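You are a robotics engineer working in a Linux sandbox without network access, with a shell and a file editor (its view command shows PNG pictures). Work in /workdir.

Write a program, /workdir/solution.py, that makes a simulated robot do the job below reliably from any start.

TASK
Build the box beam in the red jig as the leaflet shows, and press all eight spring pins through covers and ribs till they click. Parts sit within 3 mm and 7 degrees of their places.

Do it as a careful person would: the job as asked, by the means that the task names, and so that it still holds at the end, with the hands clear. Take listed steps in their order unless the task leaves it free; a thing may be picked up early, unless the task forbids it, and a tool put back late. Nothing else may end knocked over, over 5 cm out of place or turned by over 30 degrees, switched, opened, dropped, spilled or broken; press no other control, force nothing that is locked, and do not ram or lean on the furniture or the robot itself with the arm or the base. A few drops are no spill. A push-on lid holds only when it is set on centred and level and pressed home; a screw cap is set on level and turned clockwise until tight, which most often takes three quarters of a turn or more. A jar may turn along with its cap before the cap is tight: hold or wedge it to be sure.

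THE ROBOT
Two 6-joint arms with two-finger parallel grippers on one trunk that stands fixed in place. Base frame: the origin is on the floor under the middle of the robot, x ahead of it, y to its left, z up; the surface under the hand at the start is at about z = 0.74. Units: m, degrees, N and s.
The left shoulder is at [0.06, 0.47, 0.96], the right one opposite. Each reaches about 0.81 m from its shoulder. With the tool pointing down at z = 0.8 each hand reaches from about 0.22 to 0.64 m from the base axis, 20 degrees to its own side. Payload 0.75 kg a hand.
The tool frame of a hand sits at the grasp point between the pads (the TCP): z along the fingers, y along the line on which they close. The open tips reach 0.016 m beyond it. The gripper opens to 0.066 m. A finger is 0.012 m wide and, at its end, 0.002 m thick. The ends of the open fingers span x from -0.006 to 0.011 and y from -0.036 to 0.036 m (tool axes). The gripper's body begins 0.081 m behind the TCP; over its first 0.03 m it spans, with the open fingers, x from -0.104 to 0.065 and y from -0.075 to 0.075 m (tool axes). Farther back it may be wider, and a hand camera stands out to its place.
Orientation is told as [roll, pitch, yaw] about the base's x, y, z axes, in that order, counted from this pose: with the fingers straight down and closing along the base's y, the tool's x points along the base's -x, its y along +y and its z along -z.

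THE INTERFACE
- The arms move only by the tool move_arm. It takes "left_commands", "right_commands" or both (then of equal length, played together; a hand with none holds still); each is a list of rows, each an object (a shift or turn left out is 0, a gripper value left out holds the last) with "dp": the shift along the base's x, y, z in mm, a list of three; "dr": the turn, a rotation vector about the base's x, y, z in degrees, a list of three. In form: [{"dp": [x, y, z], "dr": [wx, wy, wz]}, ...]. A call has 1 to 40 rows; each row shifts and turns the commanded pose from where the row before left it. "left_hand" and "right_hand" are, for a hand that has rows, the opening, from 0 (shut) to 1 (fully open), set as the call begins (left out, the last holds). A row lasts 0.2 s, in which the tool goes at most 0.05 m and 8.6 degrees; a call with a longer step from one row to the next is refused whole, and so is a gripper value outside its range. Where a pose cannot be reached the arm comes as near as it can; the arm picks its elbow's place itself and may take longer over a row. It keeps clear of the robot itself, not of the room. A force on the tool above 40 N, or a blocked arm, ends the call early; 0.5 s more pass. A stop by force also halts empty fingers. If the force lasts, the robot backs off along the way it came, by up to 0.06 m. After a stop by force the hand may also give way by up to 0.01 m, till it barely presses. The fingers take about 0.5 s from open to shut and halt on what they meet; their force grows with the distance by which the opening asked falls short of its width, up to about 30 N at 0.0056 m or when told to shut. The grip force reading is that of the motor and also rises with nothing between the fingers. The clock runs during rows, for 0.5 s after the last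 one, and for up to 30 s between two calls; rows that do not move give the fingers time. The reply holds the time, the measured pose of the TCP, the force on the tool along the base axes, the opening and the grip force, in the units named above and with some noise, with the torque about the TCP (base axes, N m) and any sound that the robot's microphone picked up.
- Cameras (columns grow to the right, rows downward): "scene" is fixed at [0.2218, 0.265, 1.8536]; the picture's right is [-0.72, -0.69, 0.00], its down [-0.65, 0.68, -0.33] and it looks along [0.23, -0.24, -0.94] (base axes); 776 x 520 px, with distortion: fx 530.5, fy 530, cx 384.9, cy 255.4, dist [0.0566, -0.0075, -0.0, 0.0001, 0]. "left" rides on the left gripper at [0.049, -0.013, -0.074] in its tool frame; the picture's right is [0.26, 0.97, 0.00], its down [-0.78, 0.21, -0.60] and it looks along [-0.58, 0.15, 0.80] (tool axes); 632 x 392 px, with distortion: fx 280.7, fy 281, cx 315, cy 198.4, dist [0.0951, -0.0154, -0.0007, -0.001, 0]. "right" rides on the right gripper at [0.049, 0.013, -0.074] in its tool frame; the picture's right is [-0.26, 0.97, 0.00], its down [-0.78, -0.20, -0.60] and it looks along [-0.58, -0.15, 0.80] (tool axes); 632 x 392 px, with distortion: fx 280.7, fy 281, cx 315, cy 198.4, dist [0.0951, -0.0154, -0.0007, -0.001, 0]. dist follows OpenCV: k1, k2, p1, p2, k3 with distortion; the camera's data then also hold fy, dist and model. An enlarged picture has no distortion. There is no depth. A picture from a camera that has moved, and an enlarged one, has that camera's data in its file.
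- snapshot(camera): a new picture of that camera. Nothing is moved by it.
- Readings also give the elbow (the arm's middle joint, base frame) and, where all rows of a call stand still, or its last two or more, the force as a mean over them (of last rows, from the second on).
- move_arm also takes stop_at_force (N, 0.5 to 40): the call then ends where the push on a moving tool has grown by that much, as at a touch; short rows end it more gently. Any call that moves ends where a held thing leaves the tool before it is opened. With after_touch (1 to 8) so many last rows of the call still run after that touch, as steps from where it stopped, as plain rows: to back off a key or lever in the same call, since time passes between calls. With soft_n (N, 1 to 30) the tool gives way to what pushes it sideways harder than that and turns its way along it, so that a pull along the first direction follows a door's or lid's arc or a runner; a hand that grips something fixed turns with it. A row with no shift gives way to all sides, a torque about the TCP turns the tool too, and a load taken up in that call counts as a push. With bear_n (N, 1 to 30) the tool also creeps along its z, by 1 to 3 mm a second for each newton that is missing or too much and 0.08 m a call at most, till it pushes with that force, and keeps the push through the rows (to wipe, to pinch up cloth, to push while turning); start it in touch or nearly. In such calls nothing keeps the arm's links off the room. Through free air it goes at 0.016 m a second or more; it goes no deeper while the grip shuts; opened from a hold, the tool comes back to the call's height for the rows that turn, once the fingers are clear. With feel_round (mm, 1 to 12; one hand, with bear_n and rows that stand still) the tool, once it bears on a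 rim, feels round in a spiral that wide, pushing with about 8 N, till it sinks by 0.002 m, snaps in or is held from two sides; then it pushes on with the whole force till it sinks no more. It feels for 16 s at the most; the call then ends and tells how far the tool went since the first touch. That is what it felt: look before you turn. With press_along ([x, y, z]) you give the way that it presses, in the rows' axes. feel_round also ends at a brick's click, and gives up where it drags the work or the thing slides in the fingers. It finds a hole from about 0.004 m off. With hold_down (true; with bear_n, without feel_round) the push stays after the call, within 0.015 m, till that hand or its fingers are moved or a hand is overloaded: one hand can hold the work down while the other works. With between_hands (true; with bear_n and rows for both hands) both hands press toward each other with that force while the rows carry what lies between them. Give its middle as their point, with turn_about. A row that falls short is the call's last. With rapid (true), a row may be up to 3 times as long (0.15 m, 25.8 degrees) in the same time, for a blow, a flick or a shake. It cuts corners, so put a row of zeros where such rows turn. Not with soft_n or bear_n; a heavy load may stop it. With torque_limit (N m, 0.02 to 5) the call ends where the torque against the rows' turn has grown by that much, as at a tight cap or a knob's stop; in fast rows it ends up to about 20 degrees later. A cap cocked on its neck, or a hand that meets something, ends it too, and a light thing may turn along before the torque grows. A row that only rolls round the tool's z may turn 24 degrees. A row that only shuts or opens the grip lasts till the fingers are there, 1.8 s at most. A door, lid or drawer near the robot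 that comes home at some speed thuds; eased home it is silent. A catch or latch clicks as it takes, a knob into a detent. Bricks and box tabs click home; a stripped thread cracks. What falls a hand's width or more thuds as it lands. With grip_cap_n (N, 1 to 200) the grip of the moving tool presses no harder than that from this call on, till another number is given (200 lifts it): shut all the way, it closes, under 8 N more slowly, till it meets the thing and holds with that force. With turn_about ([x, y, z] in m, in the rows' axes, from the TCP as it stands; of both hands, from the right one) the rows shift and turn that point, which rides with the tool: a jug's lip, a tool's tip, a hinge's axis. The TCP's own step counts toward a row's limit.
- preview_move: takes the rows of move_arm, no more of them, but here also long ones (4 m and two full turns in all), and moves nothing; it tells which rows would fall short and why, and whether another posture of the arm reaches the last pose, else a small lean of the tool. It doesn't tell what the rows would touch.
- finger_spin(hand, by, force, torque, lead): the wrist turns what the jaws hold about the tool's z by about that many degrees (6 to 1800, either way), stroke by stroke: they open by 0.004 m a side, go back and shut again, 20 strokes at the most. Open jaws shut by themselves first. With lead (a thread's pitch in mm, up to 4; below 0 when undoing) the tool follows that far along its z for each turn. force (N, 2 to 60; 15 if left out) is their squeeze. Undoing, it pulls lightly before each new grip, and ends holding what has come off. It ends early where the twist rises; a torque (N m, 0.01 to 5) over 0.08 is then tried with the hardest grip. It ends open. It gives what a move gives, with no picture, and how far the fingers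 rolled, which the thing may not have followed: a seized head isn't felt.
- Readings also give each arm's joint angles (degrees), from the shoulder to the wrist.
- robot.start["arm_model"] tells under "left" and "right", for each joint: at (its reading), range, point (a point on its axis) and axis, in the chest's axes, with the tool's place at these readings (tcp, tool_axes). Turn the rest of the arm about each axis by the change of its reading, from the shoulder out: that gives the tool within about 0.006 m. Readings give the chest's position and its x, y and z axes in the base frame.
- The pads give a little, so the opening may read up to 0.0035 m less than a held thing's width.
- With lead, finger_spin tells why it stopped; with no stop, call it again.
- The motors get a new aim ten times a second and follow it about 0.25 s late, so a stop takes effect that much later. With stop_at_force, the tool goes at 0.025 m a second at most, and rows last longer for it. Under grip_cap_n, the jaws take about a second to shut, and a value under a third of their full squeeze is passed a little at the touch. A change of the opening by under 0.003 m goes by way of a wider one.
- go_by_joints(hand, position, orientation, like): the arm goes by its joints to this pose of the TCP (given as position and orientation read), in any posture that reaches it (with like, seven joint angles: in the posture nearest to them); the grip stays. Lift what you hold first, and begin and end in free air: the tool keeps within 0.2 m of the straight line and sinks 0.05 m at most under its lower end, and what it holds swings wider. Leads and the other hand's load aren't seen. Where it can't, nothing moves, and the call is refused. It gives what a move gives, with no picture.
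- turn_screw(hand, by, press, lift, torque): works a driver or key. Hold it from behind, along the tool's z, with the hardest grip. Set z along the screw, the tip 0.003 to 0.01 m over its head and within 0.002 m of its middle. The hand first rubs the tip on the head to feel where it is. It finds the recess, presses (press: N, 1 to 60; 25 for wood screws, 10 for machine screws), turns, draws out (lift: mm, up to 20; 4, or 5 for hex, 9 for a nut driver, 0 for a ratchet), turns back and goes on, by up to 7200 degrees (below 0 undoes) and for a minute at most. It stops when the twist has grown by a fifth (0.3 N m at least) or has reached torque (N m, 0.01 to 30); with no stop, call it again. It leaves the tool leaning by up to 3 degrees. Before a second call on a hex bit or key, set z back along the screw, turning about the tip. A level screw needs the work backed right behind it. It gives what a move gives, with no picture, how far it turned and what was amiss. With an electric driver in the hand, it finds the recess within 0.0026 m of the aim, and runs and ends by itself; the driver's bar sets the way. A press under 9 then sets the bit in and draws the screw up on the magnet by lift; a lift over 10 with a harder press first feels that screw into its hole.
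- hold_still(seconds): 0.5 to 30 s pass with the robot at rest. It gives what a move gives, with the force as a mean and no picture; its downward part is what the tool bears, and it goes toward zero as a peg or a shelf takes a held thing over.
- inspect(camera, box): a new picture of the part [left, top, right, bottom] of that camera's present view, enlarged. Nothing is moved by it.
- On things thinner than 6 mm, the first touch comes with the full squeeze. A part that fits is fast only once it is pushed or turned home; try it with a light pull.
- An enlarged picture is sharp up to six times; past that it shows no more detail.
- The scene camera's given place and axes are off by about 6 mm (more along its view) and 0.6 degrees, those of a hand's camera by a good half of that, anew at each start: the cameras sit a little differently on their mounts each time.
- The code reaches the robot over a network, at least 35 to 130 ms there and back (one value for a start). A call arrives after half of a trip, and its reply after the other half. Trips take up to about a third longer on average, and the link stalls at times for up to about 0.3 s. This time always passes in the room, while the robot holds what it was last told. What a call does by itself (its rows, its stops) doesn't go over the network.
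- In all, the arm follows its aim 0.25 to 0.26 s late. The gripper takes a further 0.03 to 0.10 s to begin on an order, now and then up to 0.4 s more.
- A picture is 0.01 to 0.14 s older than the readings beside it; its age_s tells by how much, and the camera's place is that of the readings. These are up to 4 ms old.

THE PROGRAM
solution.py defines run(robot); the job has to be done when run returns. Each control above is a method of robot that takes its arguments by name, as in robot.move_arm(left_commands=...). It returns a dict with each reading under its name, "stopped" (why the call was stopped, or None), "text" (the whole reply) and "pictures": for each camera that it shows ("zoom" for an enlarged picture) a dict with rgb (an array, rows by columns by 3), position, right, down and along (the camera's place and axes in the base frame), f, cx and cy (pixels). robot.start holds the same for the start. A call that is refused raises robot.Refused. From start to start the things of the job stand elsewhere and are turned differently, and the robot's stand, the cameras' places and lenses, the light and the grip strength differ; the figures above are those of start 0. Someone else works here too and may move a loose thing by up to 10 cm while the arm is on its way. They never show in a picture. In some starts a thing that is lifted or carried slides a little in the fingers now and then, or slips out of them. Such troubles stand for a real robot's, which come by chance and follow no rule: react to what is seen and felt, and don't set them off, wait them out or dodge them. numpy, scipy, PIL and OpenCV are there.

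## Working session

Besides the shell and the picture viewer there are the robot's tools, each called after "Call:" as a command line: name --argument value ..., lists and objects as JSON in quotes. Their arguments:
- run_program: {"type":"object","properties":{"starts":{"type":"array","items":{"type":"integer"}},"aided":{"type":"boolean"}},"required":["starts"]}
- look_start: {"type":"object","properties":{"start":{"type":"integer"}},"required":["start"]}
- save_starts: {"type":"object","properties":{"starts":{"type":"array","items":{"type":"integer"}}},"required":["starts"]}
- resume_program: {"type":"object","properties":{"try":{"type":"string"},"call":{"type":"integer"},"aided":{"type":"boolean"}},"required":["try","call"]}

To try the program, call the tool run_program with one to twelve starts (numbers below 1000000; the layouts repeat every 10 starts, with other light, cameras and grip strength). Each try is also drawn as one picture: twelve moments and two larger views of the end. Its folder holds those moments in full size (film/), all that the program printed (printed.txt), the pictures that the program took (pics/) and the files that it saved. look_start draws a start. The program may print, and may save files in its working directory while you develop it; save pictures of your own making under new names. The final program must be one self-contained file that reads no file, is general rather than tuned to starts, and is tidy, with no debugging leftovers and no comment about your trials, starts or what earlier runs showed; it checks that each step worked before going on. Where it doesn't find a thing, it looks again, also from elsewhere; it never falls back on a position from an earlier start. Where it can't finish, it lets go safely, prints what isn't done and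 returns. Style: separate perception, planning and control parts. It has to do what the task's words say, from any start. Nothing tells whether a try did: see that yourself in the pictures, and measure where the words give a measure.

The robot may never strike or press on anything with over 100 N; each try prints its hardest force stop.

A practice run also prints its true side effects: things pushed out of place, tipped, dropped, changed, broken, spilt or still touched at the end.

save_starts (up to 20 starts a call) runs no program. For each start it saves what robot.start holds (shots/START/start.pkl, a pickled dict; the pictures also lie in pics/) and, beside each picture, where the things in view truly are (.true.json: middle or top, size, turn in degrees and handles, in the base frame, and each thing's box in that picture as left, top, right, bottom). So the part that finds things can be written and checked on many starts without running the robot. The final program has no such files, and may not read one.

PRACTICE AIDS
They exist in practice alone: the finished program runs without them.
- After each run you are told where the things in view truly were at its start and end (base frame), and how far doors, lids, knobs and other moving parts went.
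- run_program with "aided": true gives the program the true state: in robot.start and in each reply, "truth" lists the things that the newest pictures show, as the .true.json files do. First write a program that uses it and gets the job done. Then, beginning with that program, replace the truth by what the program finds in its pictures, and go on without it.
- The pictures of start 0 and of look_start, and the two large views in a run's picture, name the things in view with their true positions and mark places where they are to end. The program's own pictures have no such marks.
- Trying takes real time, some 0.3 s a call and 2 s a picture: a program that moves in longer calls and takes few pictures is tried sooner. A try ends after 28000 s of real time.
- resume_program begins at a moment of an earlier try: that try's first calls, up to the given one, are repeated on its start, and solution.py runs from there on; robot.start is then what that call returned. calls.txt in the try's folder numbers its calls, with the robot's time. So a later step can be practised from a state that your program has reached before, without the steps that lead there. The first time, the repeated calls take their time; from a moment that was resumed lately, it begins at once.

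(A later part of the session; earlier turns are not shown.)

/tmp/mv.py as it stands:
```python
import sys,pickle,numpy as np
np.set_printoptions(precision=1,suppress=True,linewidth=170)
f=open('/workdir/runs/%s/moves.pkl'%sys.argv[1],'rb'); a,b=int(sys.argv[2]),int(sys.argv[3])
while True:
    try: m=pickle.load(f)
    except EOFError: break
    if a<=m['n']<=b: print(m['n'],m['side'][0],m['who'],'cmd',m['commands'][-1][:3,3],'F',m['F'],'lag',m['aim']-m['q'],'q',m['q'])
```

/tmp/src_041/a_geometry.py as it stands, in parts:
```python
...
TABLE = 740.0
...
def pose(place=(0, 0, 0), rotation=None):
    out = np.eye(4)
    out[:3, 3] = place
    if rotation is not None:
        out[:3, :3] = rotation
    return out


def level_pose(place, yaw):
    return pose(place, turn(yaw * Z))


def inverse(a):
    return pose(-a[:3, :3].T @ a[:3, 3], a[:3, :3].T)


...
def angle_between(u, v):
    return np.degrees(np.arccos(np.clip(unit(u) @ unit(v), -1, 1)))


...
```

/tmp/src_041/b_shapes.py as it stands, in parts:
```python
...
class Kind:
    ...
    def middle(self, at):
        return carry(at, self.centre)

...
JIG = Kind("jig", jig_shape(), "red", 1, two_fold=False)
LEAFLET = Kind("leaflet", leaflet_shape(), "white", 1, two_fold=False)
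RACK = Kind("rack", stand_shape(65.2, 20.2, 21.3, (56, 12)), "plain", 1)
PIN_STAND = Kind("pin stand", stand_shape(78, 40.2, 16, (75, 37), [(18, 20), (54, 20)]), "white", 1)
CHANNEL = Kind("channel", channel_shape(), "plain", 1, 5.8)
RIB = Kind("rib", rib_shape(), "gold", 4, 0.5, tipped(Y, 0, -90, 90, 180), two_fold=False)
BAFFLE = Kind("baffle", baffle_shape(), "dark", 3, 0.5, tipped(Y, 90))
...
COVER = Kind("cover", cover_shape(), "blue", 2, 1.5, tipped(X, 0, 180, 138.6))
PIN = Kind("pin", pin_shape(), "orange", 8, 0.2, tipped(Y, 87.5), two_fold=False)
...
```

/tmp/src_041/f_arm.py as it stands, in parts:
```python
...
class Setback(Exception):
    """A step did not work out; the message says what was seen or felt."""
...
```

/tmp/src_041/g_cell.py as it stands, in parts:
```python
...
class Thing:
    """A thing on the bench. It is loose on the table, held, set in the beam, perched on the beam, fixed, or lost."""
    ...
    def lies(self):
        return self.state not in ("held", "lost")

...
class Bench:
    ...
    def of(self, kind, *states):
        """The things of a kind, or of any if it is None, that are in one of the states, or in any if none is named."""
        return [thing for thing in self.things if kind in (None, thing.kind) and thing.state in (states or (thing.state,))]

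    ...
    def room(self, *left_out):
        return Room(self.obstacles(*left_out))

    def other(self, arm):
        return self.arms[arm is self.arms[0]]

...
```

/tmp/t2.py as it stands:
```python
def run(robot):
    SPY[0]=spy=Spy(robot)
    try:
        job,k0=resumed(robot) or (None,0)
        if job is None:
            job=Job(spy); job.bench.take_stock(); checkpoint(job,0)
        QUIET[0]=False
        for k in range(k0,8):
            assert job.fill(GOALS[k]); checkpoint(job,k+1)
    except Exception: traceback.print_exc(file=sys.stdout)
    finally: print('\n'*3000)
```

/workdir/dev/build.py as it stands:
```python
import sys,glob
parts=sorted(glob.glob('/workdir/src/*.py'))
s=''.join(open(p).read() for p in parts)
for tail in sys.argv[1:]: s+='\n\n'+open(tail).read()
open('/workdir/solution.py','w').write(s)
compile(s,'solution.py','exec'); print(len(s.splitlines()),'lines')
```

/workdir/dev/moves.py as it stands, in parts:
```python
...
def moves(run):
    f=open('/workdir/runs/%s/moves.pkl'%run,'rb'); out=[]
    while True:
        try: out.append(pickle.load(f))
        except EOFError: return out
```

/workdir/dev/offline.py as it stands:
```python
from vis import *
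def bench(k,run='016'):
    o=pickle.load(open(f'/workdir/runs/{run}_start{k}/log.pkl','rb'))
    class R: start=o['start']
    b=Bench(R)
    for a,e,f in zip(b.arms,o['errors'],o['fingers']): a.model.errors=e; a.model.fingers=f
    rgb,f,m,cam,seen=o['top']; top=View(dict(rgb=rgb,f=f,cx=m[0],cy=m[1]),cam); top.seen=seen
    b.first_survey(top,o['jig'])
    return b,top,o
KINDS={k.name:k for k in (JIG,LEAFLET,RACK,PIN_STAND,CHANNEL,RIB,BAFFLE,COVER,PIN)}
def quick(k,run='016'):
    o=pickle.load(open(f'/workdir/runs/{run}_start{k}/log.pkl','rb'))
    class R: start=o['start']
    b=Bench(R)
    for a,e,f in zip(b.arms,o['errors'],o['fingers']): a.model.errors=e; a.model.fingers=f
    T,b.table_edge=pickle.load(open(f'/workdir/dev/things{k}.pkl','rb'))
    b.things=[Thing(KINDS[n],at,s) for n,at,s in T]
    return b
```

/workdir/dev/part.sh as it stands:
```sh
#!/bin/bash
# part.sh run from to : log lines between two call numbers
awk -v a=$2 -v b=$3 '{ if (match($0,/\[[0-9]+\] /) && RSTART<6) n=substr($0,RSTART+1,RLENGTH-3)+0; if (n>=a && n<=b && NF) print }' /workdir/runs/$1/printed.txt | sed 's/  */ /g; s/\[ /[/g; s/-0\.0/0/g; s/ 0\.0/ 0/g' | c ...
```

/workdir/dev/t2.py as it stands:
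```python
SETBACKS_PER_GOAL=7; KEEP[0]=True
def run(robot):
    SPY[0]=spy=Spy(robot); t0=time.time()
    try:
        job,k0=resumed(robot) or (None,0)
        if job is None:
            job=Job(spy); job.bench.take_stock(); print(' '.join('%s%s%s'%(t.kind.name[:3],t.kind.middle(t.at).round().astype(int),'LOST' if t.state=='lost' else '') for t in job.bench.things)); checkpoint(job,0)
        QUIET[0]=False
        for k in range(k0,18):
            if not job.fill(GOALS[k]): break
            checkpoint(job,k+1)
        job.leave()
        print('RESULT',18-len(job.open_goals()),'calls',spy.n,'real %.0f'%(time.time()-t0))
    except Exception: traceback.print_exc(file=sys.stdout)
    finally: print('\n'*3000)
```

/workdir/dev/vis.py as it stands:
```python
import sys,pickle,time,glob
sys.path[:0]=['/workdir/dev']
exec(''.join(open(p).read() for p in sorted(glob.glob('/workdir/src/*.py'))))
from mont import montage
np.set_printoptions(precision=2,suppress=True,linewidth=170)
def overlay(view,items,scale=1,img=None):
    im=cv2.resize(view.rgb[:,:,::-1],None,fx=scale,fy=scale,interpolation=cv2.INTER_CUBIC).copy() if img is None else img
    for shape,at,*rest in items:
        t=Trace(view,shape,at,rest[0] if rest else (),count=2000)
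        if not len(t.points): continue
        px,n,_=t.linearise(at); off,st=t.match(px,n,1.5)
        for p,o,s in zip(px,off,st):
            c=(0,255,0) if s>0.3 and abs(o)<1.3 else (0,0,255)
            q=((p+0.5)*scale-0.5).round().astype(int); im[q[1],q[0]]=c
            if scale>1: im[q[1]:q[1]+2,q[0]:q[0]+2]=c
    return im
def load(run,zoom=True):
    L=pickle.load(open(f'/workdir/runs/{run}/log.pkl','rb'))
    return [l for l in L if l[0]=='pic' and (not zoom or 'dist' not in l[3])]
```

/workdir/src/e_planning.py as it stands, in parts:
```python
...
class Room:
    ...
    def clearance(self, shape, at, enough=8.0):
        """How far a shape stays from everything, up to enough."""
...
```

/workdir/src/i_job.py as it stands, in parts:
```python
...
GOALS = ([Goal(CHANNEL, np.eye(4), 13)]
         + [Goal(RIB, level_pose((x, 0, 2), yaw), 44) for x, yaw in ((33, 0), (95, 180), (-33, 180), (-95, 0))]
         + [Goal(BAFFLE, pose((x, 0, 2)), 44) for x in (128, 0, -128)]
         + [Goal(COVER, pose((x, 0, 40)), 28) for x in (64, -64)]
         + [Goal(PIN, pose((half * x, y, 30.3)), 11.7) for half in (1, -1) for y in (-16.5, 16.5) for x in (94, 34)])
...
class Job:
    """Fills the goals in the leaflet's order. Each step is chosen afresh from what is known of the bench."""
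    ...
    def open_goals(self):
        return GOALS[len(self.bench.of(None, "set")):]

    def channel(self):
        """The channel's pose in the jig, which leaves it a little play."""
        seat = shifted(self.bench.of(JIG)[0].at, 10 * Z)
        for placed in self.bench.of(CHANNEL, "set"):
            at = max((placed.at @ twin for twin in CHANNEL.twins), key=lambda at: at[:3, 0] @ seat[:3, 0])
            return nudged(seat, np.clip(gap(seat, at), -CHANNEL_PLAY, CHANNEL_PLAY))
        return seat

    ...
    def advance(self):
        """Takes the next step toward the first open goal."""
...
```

```bash
cd /workdir && python3 - <<'E'
import cv2,numpy as np,glob
P=sorted(glob.glob('runs/042_start62/pics/*.png')); print(len(P),P[-3:])
ims=[cv2.imread('runs/042_start62/v%03d.jpg'%n) for n in (550,819,830,850)]
ims=[cv2.resize(i,None,fx=0.62,fy=0.62,interpolation=cv2.INTER_AREA) for i in ims]
cv2.imwrite('/tmp/m.jpg',np.vstack([np.hstack(ims[:2]),np.hstack(ims[2:])]))
E
cat src/c1_fitting.py | sed -n 150,285p
```

```text
231 ['runs/042_start62/pics/941_right.png', 'runs/042_start62/pics/948_right.png', 'runs/042_start62/pics/952_right.png']
        across = np.sqrt(((gx * nx + gy * ny) ** 2).sum(-1))
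        clean = np.maximum(across - 1.5 * np.sqrt(((gy * nx - gx * ny) ** 2).sum(-1)), 0)[:, 1:-1]
        before, here, after = across[:, :-2], across[:, 1:-1], across[:, 2:]
        strength = np.where((here >= before) & (here > after), clean / (clean + 1), 0)
        best = (strength * np.exp(-0.5 * (offsets[1:-1] / reach) ** 2)).argmax(1)
        pick = (np.arange(len(best)), best)
        bend = np.minimum(before[pick] - 2 * here[pick] + after[pick], -1e-6)
        return offsets[1:-1][best] + np.clip(0.5 * (before[pick] - after[pick]) / bend, -0.5, 0.5), strength[pick]


class Fit:
    """A fitted pose, its covariance, and the share of its edges (0 to 1) that the pictures bear out.

    Its firmness is that share for the direction of shift that is borne out least.
    """

    def __init__(self, at, spread, support=0.0, firmness=0.0, points=0):
        self.at, self.spread, self.support, self.firmness, self.points = at, spread, support, firmness, points
        self.merit = (2 * support + firmness) / 3

    def shows(self, kind):
        return self.support > 0.6 or self.support > kind.clarity and self.firmness > 0.72 * kind.clarity

    def differs_from(self, other):
        away = gap(other.at, self.at)
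        return away @ np.linalg.solve(self.spread + other.spread, away) > 9


def doubt(shift, turns, axes=None, lever=(0, 0, 0)):
    """Covariance of a nudge from standard deviations along and about some axes. The lever leads from pivot to origin."""
    both = np.kron(np.eye(2), np.eye(3) if axes is None else axes[:3, :3])
    both[:3, 3:] = np.cross(both[3:, 3:].T, lever).T * (np.pi / 180)
    return both @ np.diag(np.r_[np.broadcast_to(shift, 3), np.broadcast_to(turns, 3)] ** 2.0) @ both.T


def refine(traces, at, guess, spread, reaches):
    """Pulls the traced edges onto the pictures' edges, within ever smaller reaches (pixels)."""
    prior = np.linalg.inv(spread)
    for reach in reaches:
        normal_matrix, pull = prior.copy(), prior @ gap(at, guess)
        found, total = np.zeros((3, 3)), 0.5 * np.eye(3)
        for trace in traces:
            pixels, normal, change = trace.linearise(at)
            offset, strength = trace.match(pixels, normal, reach)
            rows = np.einsum("ni,nij->nj", normal, change)
            weight = trace.weight * strength / (1 + (offset / (0.7 * reach)) ** 2) * (0.25 / max(1.0, reach / 1.5))
            normal_matrix += (rows.T * weight) @ rows
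            pull += rows.T @ (weight * offset)
            shifts = rows[:, :3] / np.maximum(np.linalg.norm(rows[:, :3], axis=1, keepdims=True), 1e-9)
            found += (shifts.T * trace.weight * strength * np.exp(-0.5 * (offset / 1.2) ** 2)) @ shifts
            total += (shifts.T * trace.weight) @ shifts
        at = nudged(at, np.linalg.solve(normal_matrix, pull))
    support, spare = np.trace(found) / np.trace(total), 0.01 * np.trace(total) * np.eye(3)
    firmness = np.linalg.eigvals(np.linalg.solve(total + spare, found + support * (spare + 0.5 * np.eye(3)))).real.min()
    return Fit(at, np.linalg.inv(normal_matrix), support, firmness, np.trace(total))


def likely_nudges(traces, at, spread, many):
    """Searches the doubt round a pose from coarse to fine; gives the best distinct nudges."""
    random = np.random.default_rng(1)
    root = np.linalg.cholesky(spread)
    probes = []
    for trace in traces:
        pixels, normal, change = trace.linearise(at)
        some = random.permutation(len(pixels))[:220]
        bins = np.rint(np.arctan2(normal[some, 1], normal[some, 0]) / np.pi * View.DIRECTIONS).astype(int)
        probes.append((trace.view, pixels[some].astype(np.float32), bins % View.DIRECTIONS,
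                       (change[some] @ root).astype(np.float32), trace.weight[some] * len(pixels) / len(some)))
    moves = np.concatenate([p[3].reshape(-1, 6) for p in probes])
    gains, modes = np.linalg.eigh(2 * moves.T.astype(float) @ moves / len(moves))
    gains = np.sqrt(np.maximum(gains, 1e-9))

    def scores(draws, shrink):
        total = np.zeros(len(draws))
        for view, pixels, bins, change, weight in probes:
            maps = view.edge_maps(shrink)
            cells = (pixels[:, :, None] + change @ draws.T.astype(np.float32)) / shrink + 1
            column = np.clip(cells[:, 0], 0, maps.shape[2] - 1).astype(np.int32)
            row = np.clip(cells[:, 1], 0, maps.shape[1] - 1).astype(np.int32)
            total += weight @ maps.ravel()[(bins[:, None] * maps.shape[1] + row) * maps.shape[2] + column]
        return total / sum(p[4].sum() for p in probes) * (1 - 0.006 * (draws ** 2).sum(1))

    def distinct(draws, score, apart, most):
        places, chosen = draws @ modes * gains, []
        score = score.copy()
        while len(chosen) < most and score.max() > -1e8:
            chosen.append(score.argmax())
            score[np.linalg.norm(places - places[chosen[-1]], axis=1) < apart] = -1e9
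        return draws[chosen]

    shrink = next((s for s in (2, 4, 8) if np.prod(np.maximum(3 * gains / s, 1)) < 12000), 16)
    draws = np.vstack([np.zeros(6), 1.2 * random.standard_normal((4000, 6))])
    for _ in range(2):
        best = distinct(draws, scores(draws, shrink), 1.5 * shrink, 24)
        jitter = random.standard_normal((len(best), 50, 6)) * np.minimum(0.6 * shrink / gains, 0.6)
        draws = np.vstack([best, (best[:, None] + jitter @ modes.T).reshape(-1, 6)])
    while shrink > 2:
        shrink //= 2
        best = distinct(draws, scores(draws, shrink), 2.0 * shrink, 16)
        jitter = random.standard_normal((len(best), 70, 6)) * np.minimum(0.7 * shrink / gains, 0.5)
        draws = np.vstack([best, (best[:, None] + jitter @ modes.T).reshape(-1, 6)])
    return distinct(draws, scores(draws, shrink), 3.0, many) @ root.T


def fit_shape(views, shape, guess, spread, screens=(), tries=6):
    """The pose near the guess in which the shape's edges agree best with the views."""

    def traces_at(at):
        return [t for t in (Trace(view, shape, at, screens) for view in views) if len(t.points) >= 12]

    def merit(fit):
        away = gap(guess, fit.at)
        return fit.merit * (1 - 0.004 * away @ np.linalg.solve(spread, away))

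    traces = traces_at(guess)
    if not traces:
        return Fit(guess, spread)
    fits = [refine(traces, nudged(guess, step), guess, spread, (3, 2, 1.5, 1.2))
            for step in likely_nudges(traces, guess, spread, tries)]
    finals = []
    for fit in sorted(fits, key=merit, reverse=True)[:2]:
        traces = traces_at(fit.at)
        if traces:
            finals.append(refine(traces, fit.at, guess, spread, (2.5, 2, 1.5, 1.2, 1.0)))
    return max(finals, key=merit) if finals else Fit(guess, spread)


def likeliest_fit(views, kind, guess, spreads, screens=()):
    """Fits with ever wider doubts. A wider fit counts only if the views bear it out clearly better."""
    fits = []
    for spread in spreads:
        fits.append(fit_shape(views, kind.shape, guess, spread, screens))
        top = max(fits, key=lambda fit: fit.merit)
        if len(fits) > 1 and top.merit > 0.5:
            break
    return next(fit for fit in fits if fit.merit > top.merit - (0.09 if fit.shows(kind) and not fit.differs_from(top) else 0.04))
```

View /tmp/m.jpg

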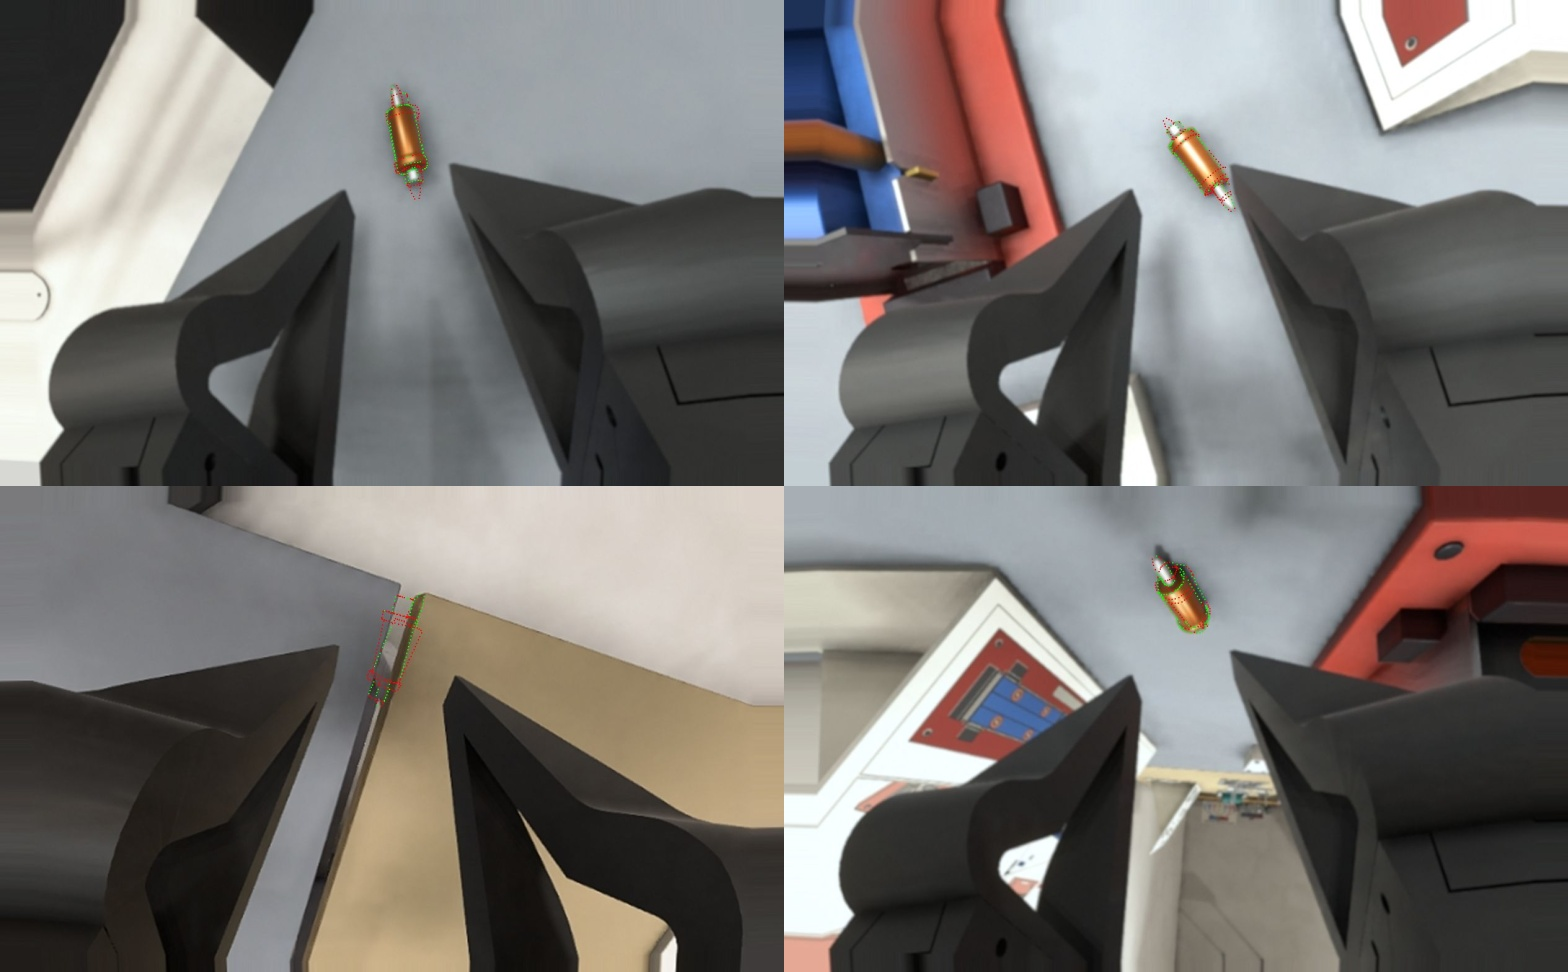

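```bash
cd /workdir && python3 /tmp/mv.py 042_start62 551 556; python3 /tmp/mv.py 042_start62 569 573; python3 /tmp/mv.py 042_start61 222 224; dev/part.sh 042_start61 221 224; grep -h -A1 'grip 0 ->' runs/04[12]*/printed.txt | grep -B1 -A1 'force [3-9]\.' | grep 'grip 0' | awk '{print $5,$7}' | sort -n | awk '{printf "%s/%s ",$1,$2}'
```

```text
551 r sweep cmd [ 318.1 -148.5  772. ] F [-5.6 -4.   4.6] lag [ 0.2 -0.2 -0.6  0.6 -0.4 -0.5] q [ 33.   36.9 107.   50.4  56.   45.5]
552 r nudge cmd [ 321.4 -149.7  764.6] F [-5.7 -4.2  4.8] lag [-0.2 -0.3 -0.5  0.5 -0.2 -0.5] q [ 33.   38.4 106.2  50.7  55.6  44.7]
553 r nudge cmd [ 317.7 -152.4  759.1] F [1.3 1.6 3.4] lag [-0.2 -0.3  0.3  0.4 -0.3 -0.5] q [ 32.9  38.8 106.4  51.4  54.9  43.4]
554 r grip cmd [ 317.7 -152.4  759.1] F [ 0.6 -3.9  9.5] lag [ 0.1 -0.3 -0.5  0.1 -0.7 -0.4] q [ 32.6  38.7 107.2  51.8  55.3  43.3]
555 r grip cmd [ 317.7 -152.4  759.1] F [-2.8 -5.3 11. ] lag [ 0.1 -0.2 -0.6  0.1 -0.7 -0.3] q [ 32.6  38.7 107.3  51.8  55.3  43.3]
556 r grip cmd [ 317.7 -152.4  759.1] F [-0.1 -0.9  0.3] lag [ 0.1 -0.2 -0.6  0.4 -0.9 -0.7] q [ 32.6  38.7 107.2  51.5  55.5  43.6]
569 r sweep cmd [ 537.3 -486.   773.7] F [-9.8  0.   3.7] lag [-0.2 -0.2 -0.8  0.1  0.2  0.2] q [  5.   61.3  51.8 -16.6  97.3 -29.8]
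570 r nudge cmd [ 533.3 -484.1  763.9] F [2.9 0.2 3.4] lag [ 0.  -0.2 -0.3  0.1  0.1  0.1] q [  5.   61.4  53.1 -16.4  95.5 -28.9]
571 r nudge cmd [ 535.6 -486.3  761.2] F [-18.   -0.9   6.6] lag [-0.2 -0.1 -1.1 -0.1  0.3 -0.2] q [  5.   62.2  52.7 -16.4  95.6 -28.9]
572 r grip cmd [ 535.6 -486.3  761.2] F [-15.   -1.6   6.4] lag [-0.2 -0.2 -0.9  0.   0.3 -0.2] q [  5.   62.2  52.5 -16.5  95.7 -29. ]
573 r grip cmd [ 535.6 -486.3  761.2] F [-15.2  -1.3   5.1] lag [-0.2 -0.2 -0.9  0.   0.3 -0.2] q [  5.   62.3  52.5 -16.5  95.7 -29. ]
222 l sweep cmd [602.5  99.  799. ] F [-2.4  2.2  4.3] lag [-0.1 -0.5  0.  -0.5 -0.6  0.7] q [ 39.6  56.9  55.1 -25.1  42.9  40.3]
223 l nudge cmd [606.2  96.3 800.3] F [-14.4  11.4   2.5] lag [-0.2 -0.7 -0.1 -0.3 -0.4  0.4] q [ 39.6  58.2  52.9 -24.7  43.9  39.7]
224 l nudge cmd [605.   97.6 795.2] F [ 1.9 -0.8  3.7] lag [-0.1 -0.7  0.6 -0.5 -0.6  0.7] q [ 39.5  58.2  53.1 -24.9  43.2  40. ]
 [221] resting_fit 0.67/0.65 n237 d [1.3 -0.8 -0.2 0 -0.1 0.3]
 [221] resting_fit 0.47/0.36 n217 d [1.4 -0.8 -0.3 0 -0.1 0.4]
 [221] resting_fit 0.35/0.20 n294 d [0.9 -1.7 0.3 0 -0.1 0.4]
 [221] resting_fit 0.32/0.14 n315 d [1.0 -0.8 0.2 0 -0.1 -0.6]
 [222] glide [-0.7 -0.2 -1.0 0.2 0.3 -0.4]
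 [223] step h4 [2.3 -2.6 8.2] rot 0.6
 [224] step h4 [3.2 -2.8 7.1] rot 0.4
!! [224] the fingers don't get down beside the rib, 7 mm short
the fingers don't get down beside the rib, 7 mm short
10.5/21.0 10.6/20.7 10.6/28.7 10.6/29.9 10.6/32.4 10.7/20.1 10.7/26.9 10.7/31.5 10.9/19.6 11.0/23.1 11.1/8.7 11.2/33.2 11.3/5.6 11.3/5.6 11.3/7.7 11.3/8.0 11.5/20.7 11.5/6.6 11.6/3.7 11.6/4.6 11.7/29.0 11.8/30.1 11.8/4.9 11.9/23.3 11.9/5.8 11.9/8.1 12.3/20.1 12.3/25.1 12.3/29.4 12.4/17.7 12.4/21.0 12.4/28.7 12.4/28.8 12.4/30.7 12.4/32.6 12.4/32.7 12.4/32.7 12.4/33.1 12.4/33.6 12.5/25.7 12.5/25.9 12.5/29.9 12.5/32.3 12.5/32.4 12.5/32.8 12.5/33.6 12.6/20.4 12.6/27.6 12.6/28.5 12.6/29.1 12.6/29.2 12.6/33.0 12.7/19.5 12.7/19.7 12.7/19.8 12.7/19.9 12.7/20.4 12.7/23.0 12.7/32.5 12.7/32.6 12.7/33.3 12.8/19.8 12.8/20.4 12.8/20.8 12.8/21.2 12.8/22.5 12.8/22.6 12.8/23.1 12.8/26.0 12.8/26.8 12.8/27.0 12.8/28.1 12.8/29.6 12.8/29.7 12.8/30.5 12.8/32.7 12.8/32.7 12.8/33.2 12.8/33.2 12.8/33.3 12.8/5.1 12.9/18.7 12.9/20.3 12.9/20.5 12.9/21.0 12.9/23.9 12.9/29.4 12.9/29.9 12.9/30.0 12.9/31.9 13.0/19.5 13.0/20.7 13.0/21.2 13.0/23.2 13.0/4.4 13.0/4.8 13.0/6.5 13.0/6.6 13.0/6.9 13.0/7.0 13.1/20.9 13.1/21.4 13.1/22.6 13.1/23.3 13.1/3.6 13.1/32.9 13.1/5.5 13.1/5.8 13.1/7.1 13.2/5.1 13.2/5.4 13.2/6.2 13.2/6.5 13.2/6.7 13.2/6.7 13.2/6.9 13.2/7.0 13.2/8.8 13.3/4.3 13.3/4.7 13.3/4.8 13.3/4.9 13.3/4.9 13.3/5.2 13.3/5.6 13.3/5.9 13.3/6.0 13.3/6.3 13.3/6.6 13.3/6.7 13.3/7.5 13.3/7.5 13.4/3.1 13.4/3.6 13.4/3.6 13.4/4.3 13.4/4.5 13.4/5.4 13.4/5.5 13.4/5.8 13.4/5.8 13.4/5.9 13.4/6.3 13.4/6.6 13.4/6.8 13.4/6.8 13.4/9.2 13.5/5.0 13.5/5.5 13.5/5.6 13.5/5.6 13.5/5.8 13.5/6.8 13.5/7.0 13.5/7.4 13.6/3.1 13.6/3.3 13.6/3.3 13.6/4.3 13.6/4.4 13.6/4.5 13.6/5.2 13.6/6.3 13.6/6.4 13.6/6.4 13.6/8.7 13.7/3.0 13.7/3.2 13.7/5.8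 13.8/6.0 13.8/7.9 14.0/4.0 14.2/3.4 14.7/6.2 15.6/3.7 15.8/3.7 17.1/3.4 18.4/3.5 19.5/6.0 19.6/3.6 21.1/3.6 22.0/3.2 26.1/3.7 43.6/27.9 43.6/30.4 43.8/27.9 43.8/28.0 43.9/30.1 43.9/31.6 44.0/22.2 44.1/31.2 44.3/6.1 44.6/3.7 44.6/4.2 44.6/4.3 44.6/5.3 44.6/6.3 44.6/6.8 44.9/3.8 
```

```bash
cd /workdir && cat src/c2_survey.py
```

```text
def top_view(views, low, high, grain):
    """Pictures from one viewpoint, joined into one that looks straight down on a patch of the table."""
    eye = views[0].camera[:3, 3]
    size = np.ceil((np.asarray(high) - low) / grain).astype(int)
    picture = {"f": (eye[2] - TABLE) / grain, "cx": (eye[0] - low[0]) / grain, "cy": (high[1] - eye[1]) / grain,
               "rgb": np.zeros((size[1], size[0], 3), np.uint8)}
    top = View(picture, pose(eye, np.diag([1.0, -1.0, -1.0])))
    top.seen = np.zeros(size[::-1], bool)
    for view in views:
        warp = view.lens() @ view.camera[:3, :3].T @ top.camera[:3, :3] @ np.linalg.inv(top.lens())
        inside = np.pad(np.ones(view.size[::-1] - 6, np.uint8), 3)
        part, inside = (cv2.warpPerspective(image, warp, size, flags=way | cv2.WARP_INVERSE_MAP)
                        for image, way in ((view.rgb, cv2.INTER_CUBIC), (inside, cv2.INTER_NEAREST)))
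        top.rgb[inside > 0] = part[inside > 0]
        top.seen |= inside > 0
    return top


def from_above(view, place, reach):
    """A hand's picture as a top view of the table round a place, without the fingers."""
    top = top_view([view], place[:2] - reach, place[:2] + reach, 0.8)
    top.screens = view.screens
    top.seen &= cv2.dilate(silhouette(top, *view.screens[0]), np.ones((15, 15))) == 0
    return top


def colour_masks(view):
    """Where the picture has each of the things' colours, once the table's colour is taken as grey."""
    rgb = cv2.GaussianBlur(view.rgb, (0, 0), 1.0).astype(np.float32)
    samples = rgb[::8, ::8][view.seen[::8, ::8]]
    dull = samples[(np.ptp(samples, axis=1) < 0.3 * samples.max(1)) & (samples.max(1) > 60)]
    table = np.median(dull if len(dull) > 50 else samples, axis=0)
    balanced = rgb * np.sqrt(table.mean() / table).astype(np.float32)
    hue, saturation, value = cv2.split(cv2.cvtColor(balanced, cv2.COLOR_RGB2HSV))
    value /= table.mean()
    masks = {
        "red": ((hue < 12) | (hue > 345)) & (saturation > 0.45) & (value > 0.5),
        "orange": (hue > 13) & (hue < 36) & (saturation > 0.5) & (value > 0.3),
        "gold": (hue > 38) & (hue < 70) & (saturation > np.where(value > 1.4, 0.08, 0.22)) & (value > 0.3),
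        "blue": (hue > 200) & (hue < 235) & (saturation > 0.33) & (value > 0.4),
        "white": (saturation < 0.2) & (value > 1.3),
    }
    ground = cv2.resize(cv2.medianBlur(cv2.resize((value * 80).clip(0, 255).astype(np.uint8), None, fx=0.06, fy=0.06), 21),
                        view.size) / np.float32(80)
    marked = (np.abs(value - ground) > 0.2) & (saturation < 0.3)
    masks["plain"] = cv2.morphologyEx(marked.astype(np.uint8), cv2.MORPH_CLOSE, np.ones((9, 9))) > 0
    masks["dark"] = (value < 0.82 * ground) & (saturation < 0.4)
    return {name: mask & view.seen for name, mask in masks.items()}


def silhouette(view, shape, at, size=None, origin=0, shrink=1):
    image = np.zeros(view.size[::-1] if size is None else size[::-1], np.uint8)
    for solid in shape.solids:
        corners = (view.project(carry(at, solid)) - origin) / shrink
        cv2.fillConvexPoly(image, cv2.convexHull(np.rint(8 * corners).clip(-1e6, 1e6).astype(np.int32)), 1, shift=3)
    return image


def outline_matches(view, mask, kind, pixel, reach, rests):
    """Resting poses near a pixel whose silhouettes cover the mask best, as (overlap, pose), the best first."""
    place = view.on_level(pixel, TABLE + 8) - 8 * Z
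    scale = view.f / np.linalg.norm(place - view.camera[:3, 3])
    radius = max(np.linalg.norm(carry(rest, kind.shape.corners()), axis=1).max() for rest in rests) * scale * 1.3
    shrink = max(1.0, radius / 50)
    half, spare = int(radius / shrink) + 4, int(reach * scale / shrink) + 1
    origin = view.project(place) - half * shrink
    warp = np.c_[shrink * np.eye(2), origin - spare * shrink]
    patch = cv2.warpAffine(mask.astype(np.uint8), warp, (2 * (half + spare),) * 2,
                           flags=cv2.INTER_NEAREST | cv2.WARP_INVERSE_MAP).astype(np.float32)
    matches = []
    for rest in rests:
        upright = len(kind.twins) > 1 and abs(rest[2, 2]) > 0.99
        for yaw in range(0, 180 if upright else 360, 6 if radius > 100 * scale else 12):
            at = level_pose(place, yaw) @ rest
            inside = silhouette(view, kind.shape, at, (2 * half, 2 * half), origin, shrink).astype(np.float32)
            rim = cv2.dilate(inside, np.ones((7, 7))) - inside
            _, overlap, _, best = cv2.minMaxLoc(cv2.matchTemplate(patch, inside - 0.7 * rim, cv2.TM_CCORR))
            moved = view.on_level(view.project(place) + (np.array(best) - spare) * shrink, TABLE)
            matches.append((overlap / max(inside.sum(), 1), shifted(at, moved - place)))
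    return sorted(matches, key=lambda match: -match[0])


def ground_under(points, things):
    """The height of the table, or of what stands on it, at these points. Each thing is a (shape, pose)."""
    return np.max([np.full(len(points), TABLE)] + [shape.heights(at, points[:, :2]) for shape, at in things], axis=0)


def buried(kind, at, things):
    """How deep a thing in this pose would stick in the table or in the things on it; its very rim doesn't count."""
    corners, middle = carry(at, kind.shape.corners()), kind.middle(at)
    inward = (middle - corners) * [1, 1, 0]
    corners += 2.5 * inward / np.maximum(np.linalg.norm(inward, axis=1, keepdims=True), 2.5)
    return (ground_under(corners, [(shape, there) for shape, there in things if shape is not RACK.shape]) - corners[:, 2]).max()


def lay_pin(eye, at, things):
    """A pin seen in this pose from the eye, as it would lie on the table and on the jig or the beam under it."""
    along = np.array([0, 4, 9, PIN_SHOULDER, 18, 24, 30, 35.4, PIN_COLLAR, PIN_LENGTH]) - 25
    radii = np.array([0.7, 2.1, 2.1, 6, 6, 6, 6, 7, 7, 3.5])
    middle, heading, slopes = carry(at, 25 * Z), unit(at[:3, 2] * [1, 1, 0]), np.radians(np.arange(-30, 31, 1.5))[:, None]
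    for _ in range(2):
        ground = ground_under(middle + along[:, None] * heading, things)
        ground = np.where(ground > ground.min() + 13, ground.min(), ground)
        heights = (ground + radii * np.cos(slopes) - along * np.sin(slopes)).max(1)
        middle = middle + (eye - middle) * (heights.min() - middle[2]) / (eye[2] - middle[2])
    axis = heading * np.cos(slopes[heights.argmin()]) + Z * np.sin(slopes[heights.argmin()])
    level = np.cross(Z, heading)
    return pose(middle - 25 * axis, np.c_[np.cross(level, axis), level, axis])


def resting_doubt(kind, at, shift, yaw):
    """Doubt about a thing on the table. A pin may lean on something, so its height and slope are less sure."""
    if kind is not PIN:
        return doubt((shift, shift, 1.0), (0.5, 0.5, yaw))
    leaning = abs(PIN.middle(at)[2] - TABLE - 6.3) > 1.2
    return doubt((shift, shift, 1 + 2 * leaning), (2 + 6 * leaning, 2 + 6 * leaning, yaw), lever=-22 * at[:3, 2])


def resting_guesses(view, mask, kind, pixel, reach, rests, most):
    """Some distinct ones of the resting poses whose silhouettes match, as (overlap, pose)."""
    guesses = []
    for overlap, guess in outline_matches(view, mask, kind, pixel, reach, rests):
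        if overlap < 0.2 or len(guesses) >= most:
            break
        if all(np.linalg.norm(gap(guess, other)[3:]) > 25 for _, other in guesses):
            guesses.append((overlap, guess))
            if kind is PIN:
                guesses.append((overlap, guess @ pose((0, 0, 51), turn(180 * X))))
    return guesses


def likeliest_blob(view, mask, kind, rests):
    """The patch of the mask whose size is most like the thing's: its pixels, middle and radius (mm); None if all are small."""
    middle = view.on_level(view.size / 2, TABLE)
    area = silhouette(view, kind.shape, pose(middle) @ rests[0]).sum()
    _, labels, stats, centres = cv2.connectedComponentsWithStats(mask.astype(np.uint8))
    sizes = stats[1:, cv2.CC_STAT_AREA] / area
    if not (sizes > 0.15).any():
        return None
    blob = 1 + np.argmin(np.where(sizes > 0.15, np.abs(np.log(sizes)), np.inf))
    return labels == blob, centres[blob], min(stats[blob, 2:4].max() * np.linalg.norm(middle - view.camera[:3, 3]) / view.f / 2, 150)


def colour_guesses(view, mask, kind):
    blob = likeliest_blob(view, mask, kind, kind.rests)
    return [guess for _, guess in resting_guesses(view, mask, kind, *blob[1:], kind.rests, 8)] if blob else []


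def best_resting_fit(view, mask, kind, pixel, reach, rests, screens):
    """The best fit of a thing that rests near a pixel, trying the poses whose silhouettes match; None if none does."""
    fits = []
    for overlap, guess in resting_guesses(view, mask, kind, pixel, reach, rests, 2 + 2 * (len(rests) > 1)):
        guess = lay_pin(view.camera[:3, 3], guess, screens) if kind is PIN else guess
        part = view.round_about(kind.shape, guess, 25)
        fits.append(fit_shape([part], kind.shape, guess, resting_doubt(kind, guess, 4, 7), screens, 3))
        fits[-1].merit += 0.25 * overlap
    return max(fits, key=lambda fit: fit.merit, default=None)


def resting_fit(view, kind, guess, screens):
    """The fit of a thing that rests about as in this pose. From afar, a pin or a rib may have been seen the wrong way round."""
    guesses = kind.flips(guess) if kind is RIB else [guess]
    if kind is PIN:
        guesses.append(lay_pin(view.camera[:3, 3], guess @ pose((0, 0, 51), turn(180 * X)), screens))
    fits = [fit_shape([view], kind.shape, guess, resting_doubt(kind, guess, 4, 7), screens) for guess in guesses]
    return max(fits, key=lambda fit: fit.merit + 0.04 * (kind is RIB and fit is fits[0]))


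def leaning_fit(view, kind, guess, screens):
    """The fit of a thing that is seen about as in this pose, but may lean on others or lie on top of them."""
    sight = unit(view.camera[:3, 3] - kind.middle(guess))
    rise = next((rise for rise in range(0, 70, 2) if buried(kind, shifted(guess, rise * sight), screens) < 1.5), 0)
    depth = np.outer(*[np.r_[sight, 0, 0, 0] * (4 + 0.3 * rise)] * 2)
    leaning = doubt(4, 14, lever=guess[:3, 3] - kind.middle(guess)) + depth
    fits = [fit_shape([view.round_about(kind.shape, guess, 60)], kind.shape, shifted(guess, share * rise * sight), spread, screens)
            for share, spread in ((0.6, leaning), (1, resting_doubt(kind, guess, 6, 7)))]
    for fit in fits:
        fit.merit -= np.clip(buried(kind, fit.at, screens) - 3, 0, 6) / 40
    return max(fits, key=lambda fit: fit.merit)


def find_resting(view, mask, kind, rests=None, screens=()):
    """All things of a kind that rest on the table where the mask shows their colour, as fits, the best first."""
    rests, mask, fits = rests or kind.rests, mask.copy(), []
    for _ in range(3 * kind.count + 8):
        blob = likeliest_blob(view, mask, kind, rests)
        if blob is None:
            break
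        spent, fit = blob[0], best_resting_fit(view, mask, kind, *blob[1:], rests, screens)
        if fit and fit.support > 0.3:
            fits.append(fit)
            covered = cv2.dilate(silhouette(view, kind.shape, fit.at), np.ones((7, 7))) > 0
            spent = covered if (covered & spent).sum() > 0.04 * covered.sum() else spent
        mask &= ~spent
    fits.sort(key=lambda fit: -fit.merit)
    return [fit for k, fit in enumerate(fits) if not any(kind.overlap(fit.at, other.at) for other in fits[:k])]


def find_leaflet(view, masks):
    _, labels, stats, _ = cv2.connectedComponentsWithStats(masks["white"].astype(np.uint8))
    for blob in 1 + np.argsort(-stats[1:, cv2.CC_STAT_AREA])[:3]:
        places = view.on_level(np.argwhere(labels == blob)[::5, ::-1], TABLE)
        foot = places[places[:, 0] < places[:, 0].min() + 70]
        if np.ptp(foot[:, 1]) > 300 and foot[:, 0].min() > 500:
            guess = pose((foot[:, 0].min() + 10, (foot[:, 1].min() + foot[:, 1].max()) / 2, TABLE))
            return fit_shape([view], LEAFLET.shape, guess, doubt((12, 15, 1), (0.5, 2, 5))).at
    return None


def find_table_edge(view):
    """The x of the table's near edge in a top view: the farthest line that runs along most of the picture."""
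    across = cv2.dilate(np.abs(view.slopes()[0]).max(2), np.ones((1, 13), np.uint8))
    rows = view.size[1]
    strength = np.percentile(across[rows // 5:-rows // 5], 30, axis=0)
    places = view.on_level(np.c_[np.arange(view.size[0]), np.full(view.size[0], rows / 2)], TABLE)[:, 0]
    return max(places[(strength > 0.9) & (places < 380)], default=290.0)
```

```bash
cd /workdir && cat > /tmp/l.py <<'E'
import sys; sys.path.insert(0,'/workdir/dev')
from offline import *
for k in range(10):
    b=quick(k); print(k,'edge %.0f'%b.table_edge,' | '.join(kind.name[:4]+' '+' '.join('%.0f,%.0f'%tuple(kind.middle(t.at)[:2]) for t in b.of(kind) if t.lies()) for kind in (JIG,LEAFLET,RACK,PIN_STAND,CHANNEL,RIB,COVER,PIN)))
import re
for run in sorted(glob.glob('runs/042*')):
    f=open(run+'/moves.pkl','rb'); L=[]
    edge=None
    while True:
        try: m=pickle.load(f)
        except EOFError: break
        if m['payload']>0 and m['who']=='sweep':
            c=m['commands'][:,:3,3]; L.append((c[:,0].min(),c[:,2].max(),m['payload'],len(c)))
    L=np.array(L); L=L[L[:,3]>12]; print(run,len(L),'min x',np.sort(L[:,0])[:8].round(),'top z',np.percentile(L[:,1],[10,50,90,100]).round(),'rows',L[:,3].sum())
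E
python3 /tmp/l.py
```

```text
0 edge 289 jig 558,110 | leaf 841,135 | rack 597,391 | pin  589,-168 | chan 421,64 | rib 503,558 445,263 338,298 492,151 | cove 472,-160 357,-182 | pin 639,-222 329,207 636,48 605,-307 418,-267 374,-99 482,-277 477,44
1 edge 236 jig 507,7 | leaf 790,3 | rack 545,288 | pin  538,-273 | chan 410,82 | rib 388,312 610,99 639,183 664,261 | cove 677,-315 627,-81 | pin 324,-114 450,-203 328,-306 401,-259 280,-178 322,-23 526,-186 438,-112
2 edge 235 jig 505,-35 | leaf 802,43 | rack 544,245 | pin  536,-315 | chan 361,60 | rib 351,352 281,245 407,288 272,68 | cove 332,-388 444,-347 | pin 390,-141 689,-267 581,-219 300,-133 517,-492 583,-354 354,-235 603,-71
3 edge 236 jig 504,12 | leaf 790,-53 | rack 544,290 | pin  534,-268 | chan 370,102 | rib 644,324 396,305 671,199 643,111 | cove 419,-280 271,-61 | pin 292,-325 623,-189 332,-256 409,-162 324,-164 658,-322 409,-78
4 edge 241 jig 510,-46 | leaf 774,-52 | rack 551,234 | pin  538,-326 | chan 367,-35 | rib 352,180 494,367 420,189 585,154 | cove 430,-265 287,-154 | pin 663,-407 276,-408 510,-411 621,-253 627,-314 442,-123 438,-183 427,-70
5 edge 240 jig 510,57 | leaf 824,42 | rack 552,335 | pin  537,-223 | chan 383,-3 | rib 371,204 383,378 465,425 671,222 | cove 494,-369 362,-294 | pin 629,81 630,-65 410,-196 290,-87 275,50 675,-134 445,-122 489,-142
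6 edge 281 jig 552,109 | leaf 770,9 | rack 594,389 | pin  579,-171 | chan 418,97 | rib 348,309 324,15 452,293 713,334 | cove 477,-270 355,-209 | pin 677,-291 609,-325 381,-131 455,-149 285,-111 488,-92 623,50 485,88
7 edge 286 jig 560,-89 | leaf 840,18 | rack 595,193 | pin  594,-370 | chan 378,-30 | rib 528,139 564,308 430,303 511,256 | cove 390,-386 464,-342 | pin 789,-427 372,-261 715,-304 456,-155 324,-207 637,-213 536,-278 483,-65
8 edge 287 jig 556,10 | leaf 851,34 | rack 596,290 | pin  585,-270 | chan 387,-0 | rib 424,248 596,433 437,316 656,202 | cove 444,-236 340,-398 | pin 593,-421 439,-354 643,-52 645,-298 334,-280 655,-125 516,-159 497,74
9 edge 283 jig 555,8 | leaf 856,-18 | rack 598,288 | pin  581,-272 | chan 429,3 | rib 337,250 442,418 555,400 709,130 | cove 434,-237 324,-218 | pin 693,-196 426,-394 350,-376 673,-446 345,46 647,-231 646,-64 493,-46
runs/042_start60 30 min x [328. 335. 344. 347. 349. 349. 351. 352.] top z [ 888.  934. 1015. 1058.] rows 1279.0
runs/042_start61 28 min x [285. 287. 290. 292. 293. 313. 319. 319.] top z [ 903.  938.  962. 1013.] rows 1135.0
runs/042_start62 24 min x [272. 281. 282. 296. 296. 305. 310. 315.] top z [ 894.  925.  972. 1010.] rows 1104.0
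runs/042_start66 30 min x [293. 328. 334. 346. 347. 353. 354. 359.] top z [ 889.  915.  980. 1015.] rows 1255.0
```

```bash
cd /workdir && cat > dev/rand.py <<'E'
"""Whole-job planner on random layouts (no robot): python3 dev/rand.py first last"""
import sys,io,contextlib; sys.path.insert(0,'/workdir/dev')
from offline import *
def layout(seed):
    r=np.random.default_rng(seed); b=quick(seed%10); old=b.of(JIG)[0].at
    jx,jy=r.choice([505,555]),r.choice([-90,-40,10,60,110]); b.table_edge=jx-269.
    move=pose((jx-old[0,3],jy-old[1,3],0))
    keep=[t for t in b.things if t.kind in (JIG,RACK,PIN_STAND,BAFFLE)]
    for t in keep: t.at=move@t.at
    b.things=keep+[Thing(LEAFLET,pose((jx+r.uniform(135,215),r.uniform(-60,130),TABLE)),'fixed')]
    for kind,n,xs,ys,gapmm in ((CHANNEL,1,(jx-180,jx-95),(max(jy-110,-40),min(jy+110,110)),15),(RIB,4,(0,720),(0,520),18),(COVER,2,(0,690),(-400,-60),18),(PIN,8,(0,790),(-490,120),8)):
        for _ in range(n):
            for _ in range(999):
                x,y=r.uniform(max(xs[0],b.table_edge+38),xs[1]),r.uniform(*ys)
                if kind is PIN: x,y=(x,y) if r.random()<0.3 else r.normal((jx,jy-280),130)
                at=level_pose((x,y,TABLE),r.uniform(85,95) if kind is CHANNEL else r.uniform(0,360))@kind.rests[0]
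                if x>b.table_edge+35 and abs(y)<540 and np.hypot(x-60,abs(y)-470)<733 and b.room().clearance(kind.shape,at,gapmm)>=gapmm: break
            b.things.append(Thing(kind,at))
    return b
def desc(m,at):
    t=at@m.approach
    return '%s t%.0f%s o%s w%.0f sk%s'%(m.side[0],angle_between(t[:3,2],-Z),'H' if t[2,0]>0 else 'L',m.opening,m.grasp.width,m.twist)
class FakeHands:
    def __init__(s,b): s.b=b; s.notes=[]
    def pick_up(s,th,m):
        if m.taking_cost>6 or m.cost>12: s.notes.append('%s(%.0f,%.0f) take %.1f all %.1f %s'%(th.kind.name,*th.kind.middle(th.at)[:2],m.taking_cost,m.cost,desc(m,th.at)))
        a=s.b.arms[m.side=='right']; a.load=th; th.state='held'; th.grasp=m.grasp; th.in_hand=inverse(m.grasp.tool)
    def push(s,th,p): s.notes.append('push %s(%.0f,%.0f)'%(th.kind.name,*th.kind.middle(th.at)[:2])); th.at=p.outcome; th.pushes+=1
    def set_down(s,a,d): th=a.load; a.load=None; th.at=d; th.state='loose'
    def hand_over(s,a,m):
        th=a.load; a.load=None; s.b.other(a).load=th; th.grasp=m.taker.grasp; th.in_hand=inverse(th.grasp.tool)
    def build_in(s,a,g,d): th=a.load; a.load=None; th.at=d; th.state='set'
    def discard(s,a): raise Setback('discard')
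def play(seed):
    b=layout(seed); j=Job.__new__(Job); j.bench=b; j.hands=FakeHands(b); j.models=[a.model for a in b.arms]; j.at_hand=None
    t0=time.time(); res='ok'
    for k,g in enumerate(GOALS):
        for _ in range(30):
            try: j.advance()
            except Setback as e: res='FAIL g%d %s %s'%(k,e,[g.kind.middle(t.at)[:2].round() for t in b.of(g.kind,'loose')]); break
            if g not in j.open_goals(): break
        if g in j.open_goals(): res=res if res!='ok' else 'FAIL g%d loop'%k; break
    print(seed,'jig',j.channel()[:2,3].round(),res,'%.0fs'%(time.time()-t0),'|',' | '.join(j.hands.notes),flush=True)
    return j
if __name__=='__main__':
    for seed in range(int(sys.argv[1]),int(sys.argv[2])): play(seed)
E
python3 dev/build.py dev/tail.py dev/t2.py; (OMP_NUM_THREADS=1 nohup nice python3 dev/rand.py 0 40 > /tmp/rand0.txt 2>&1 &) ; sleep 100; cat /tmp/rand0.txt
```

```text
2852 lines
0 jig [555.  60.] ok 49s | 
1 jig [505.  10.] ok 42s | 
```

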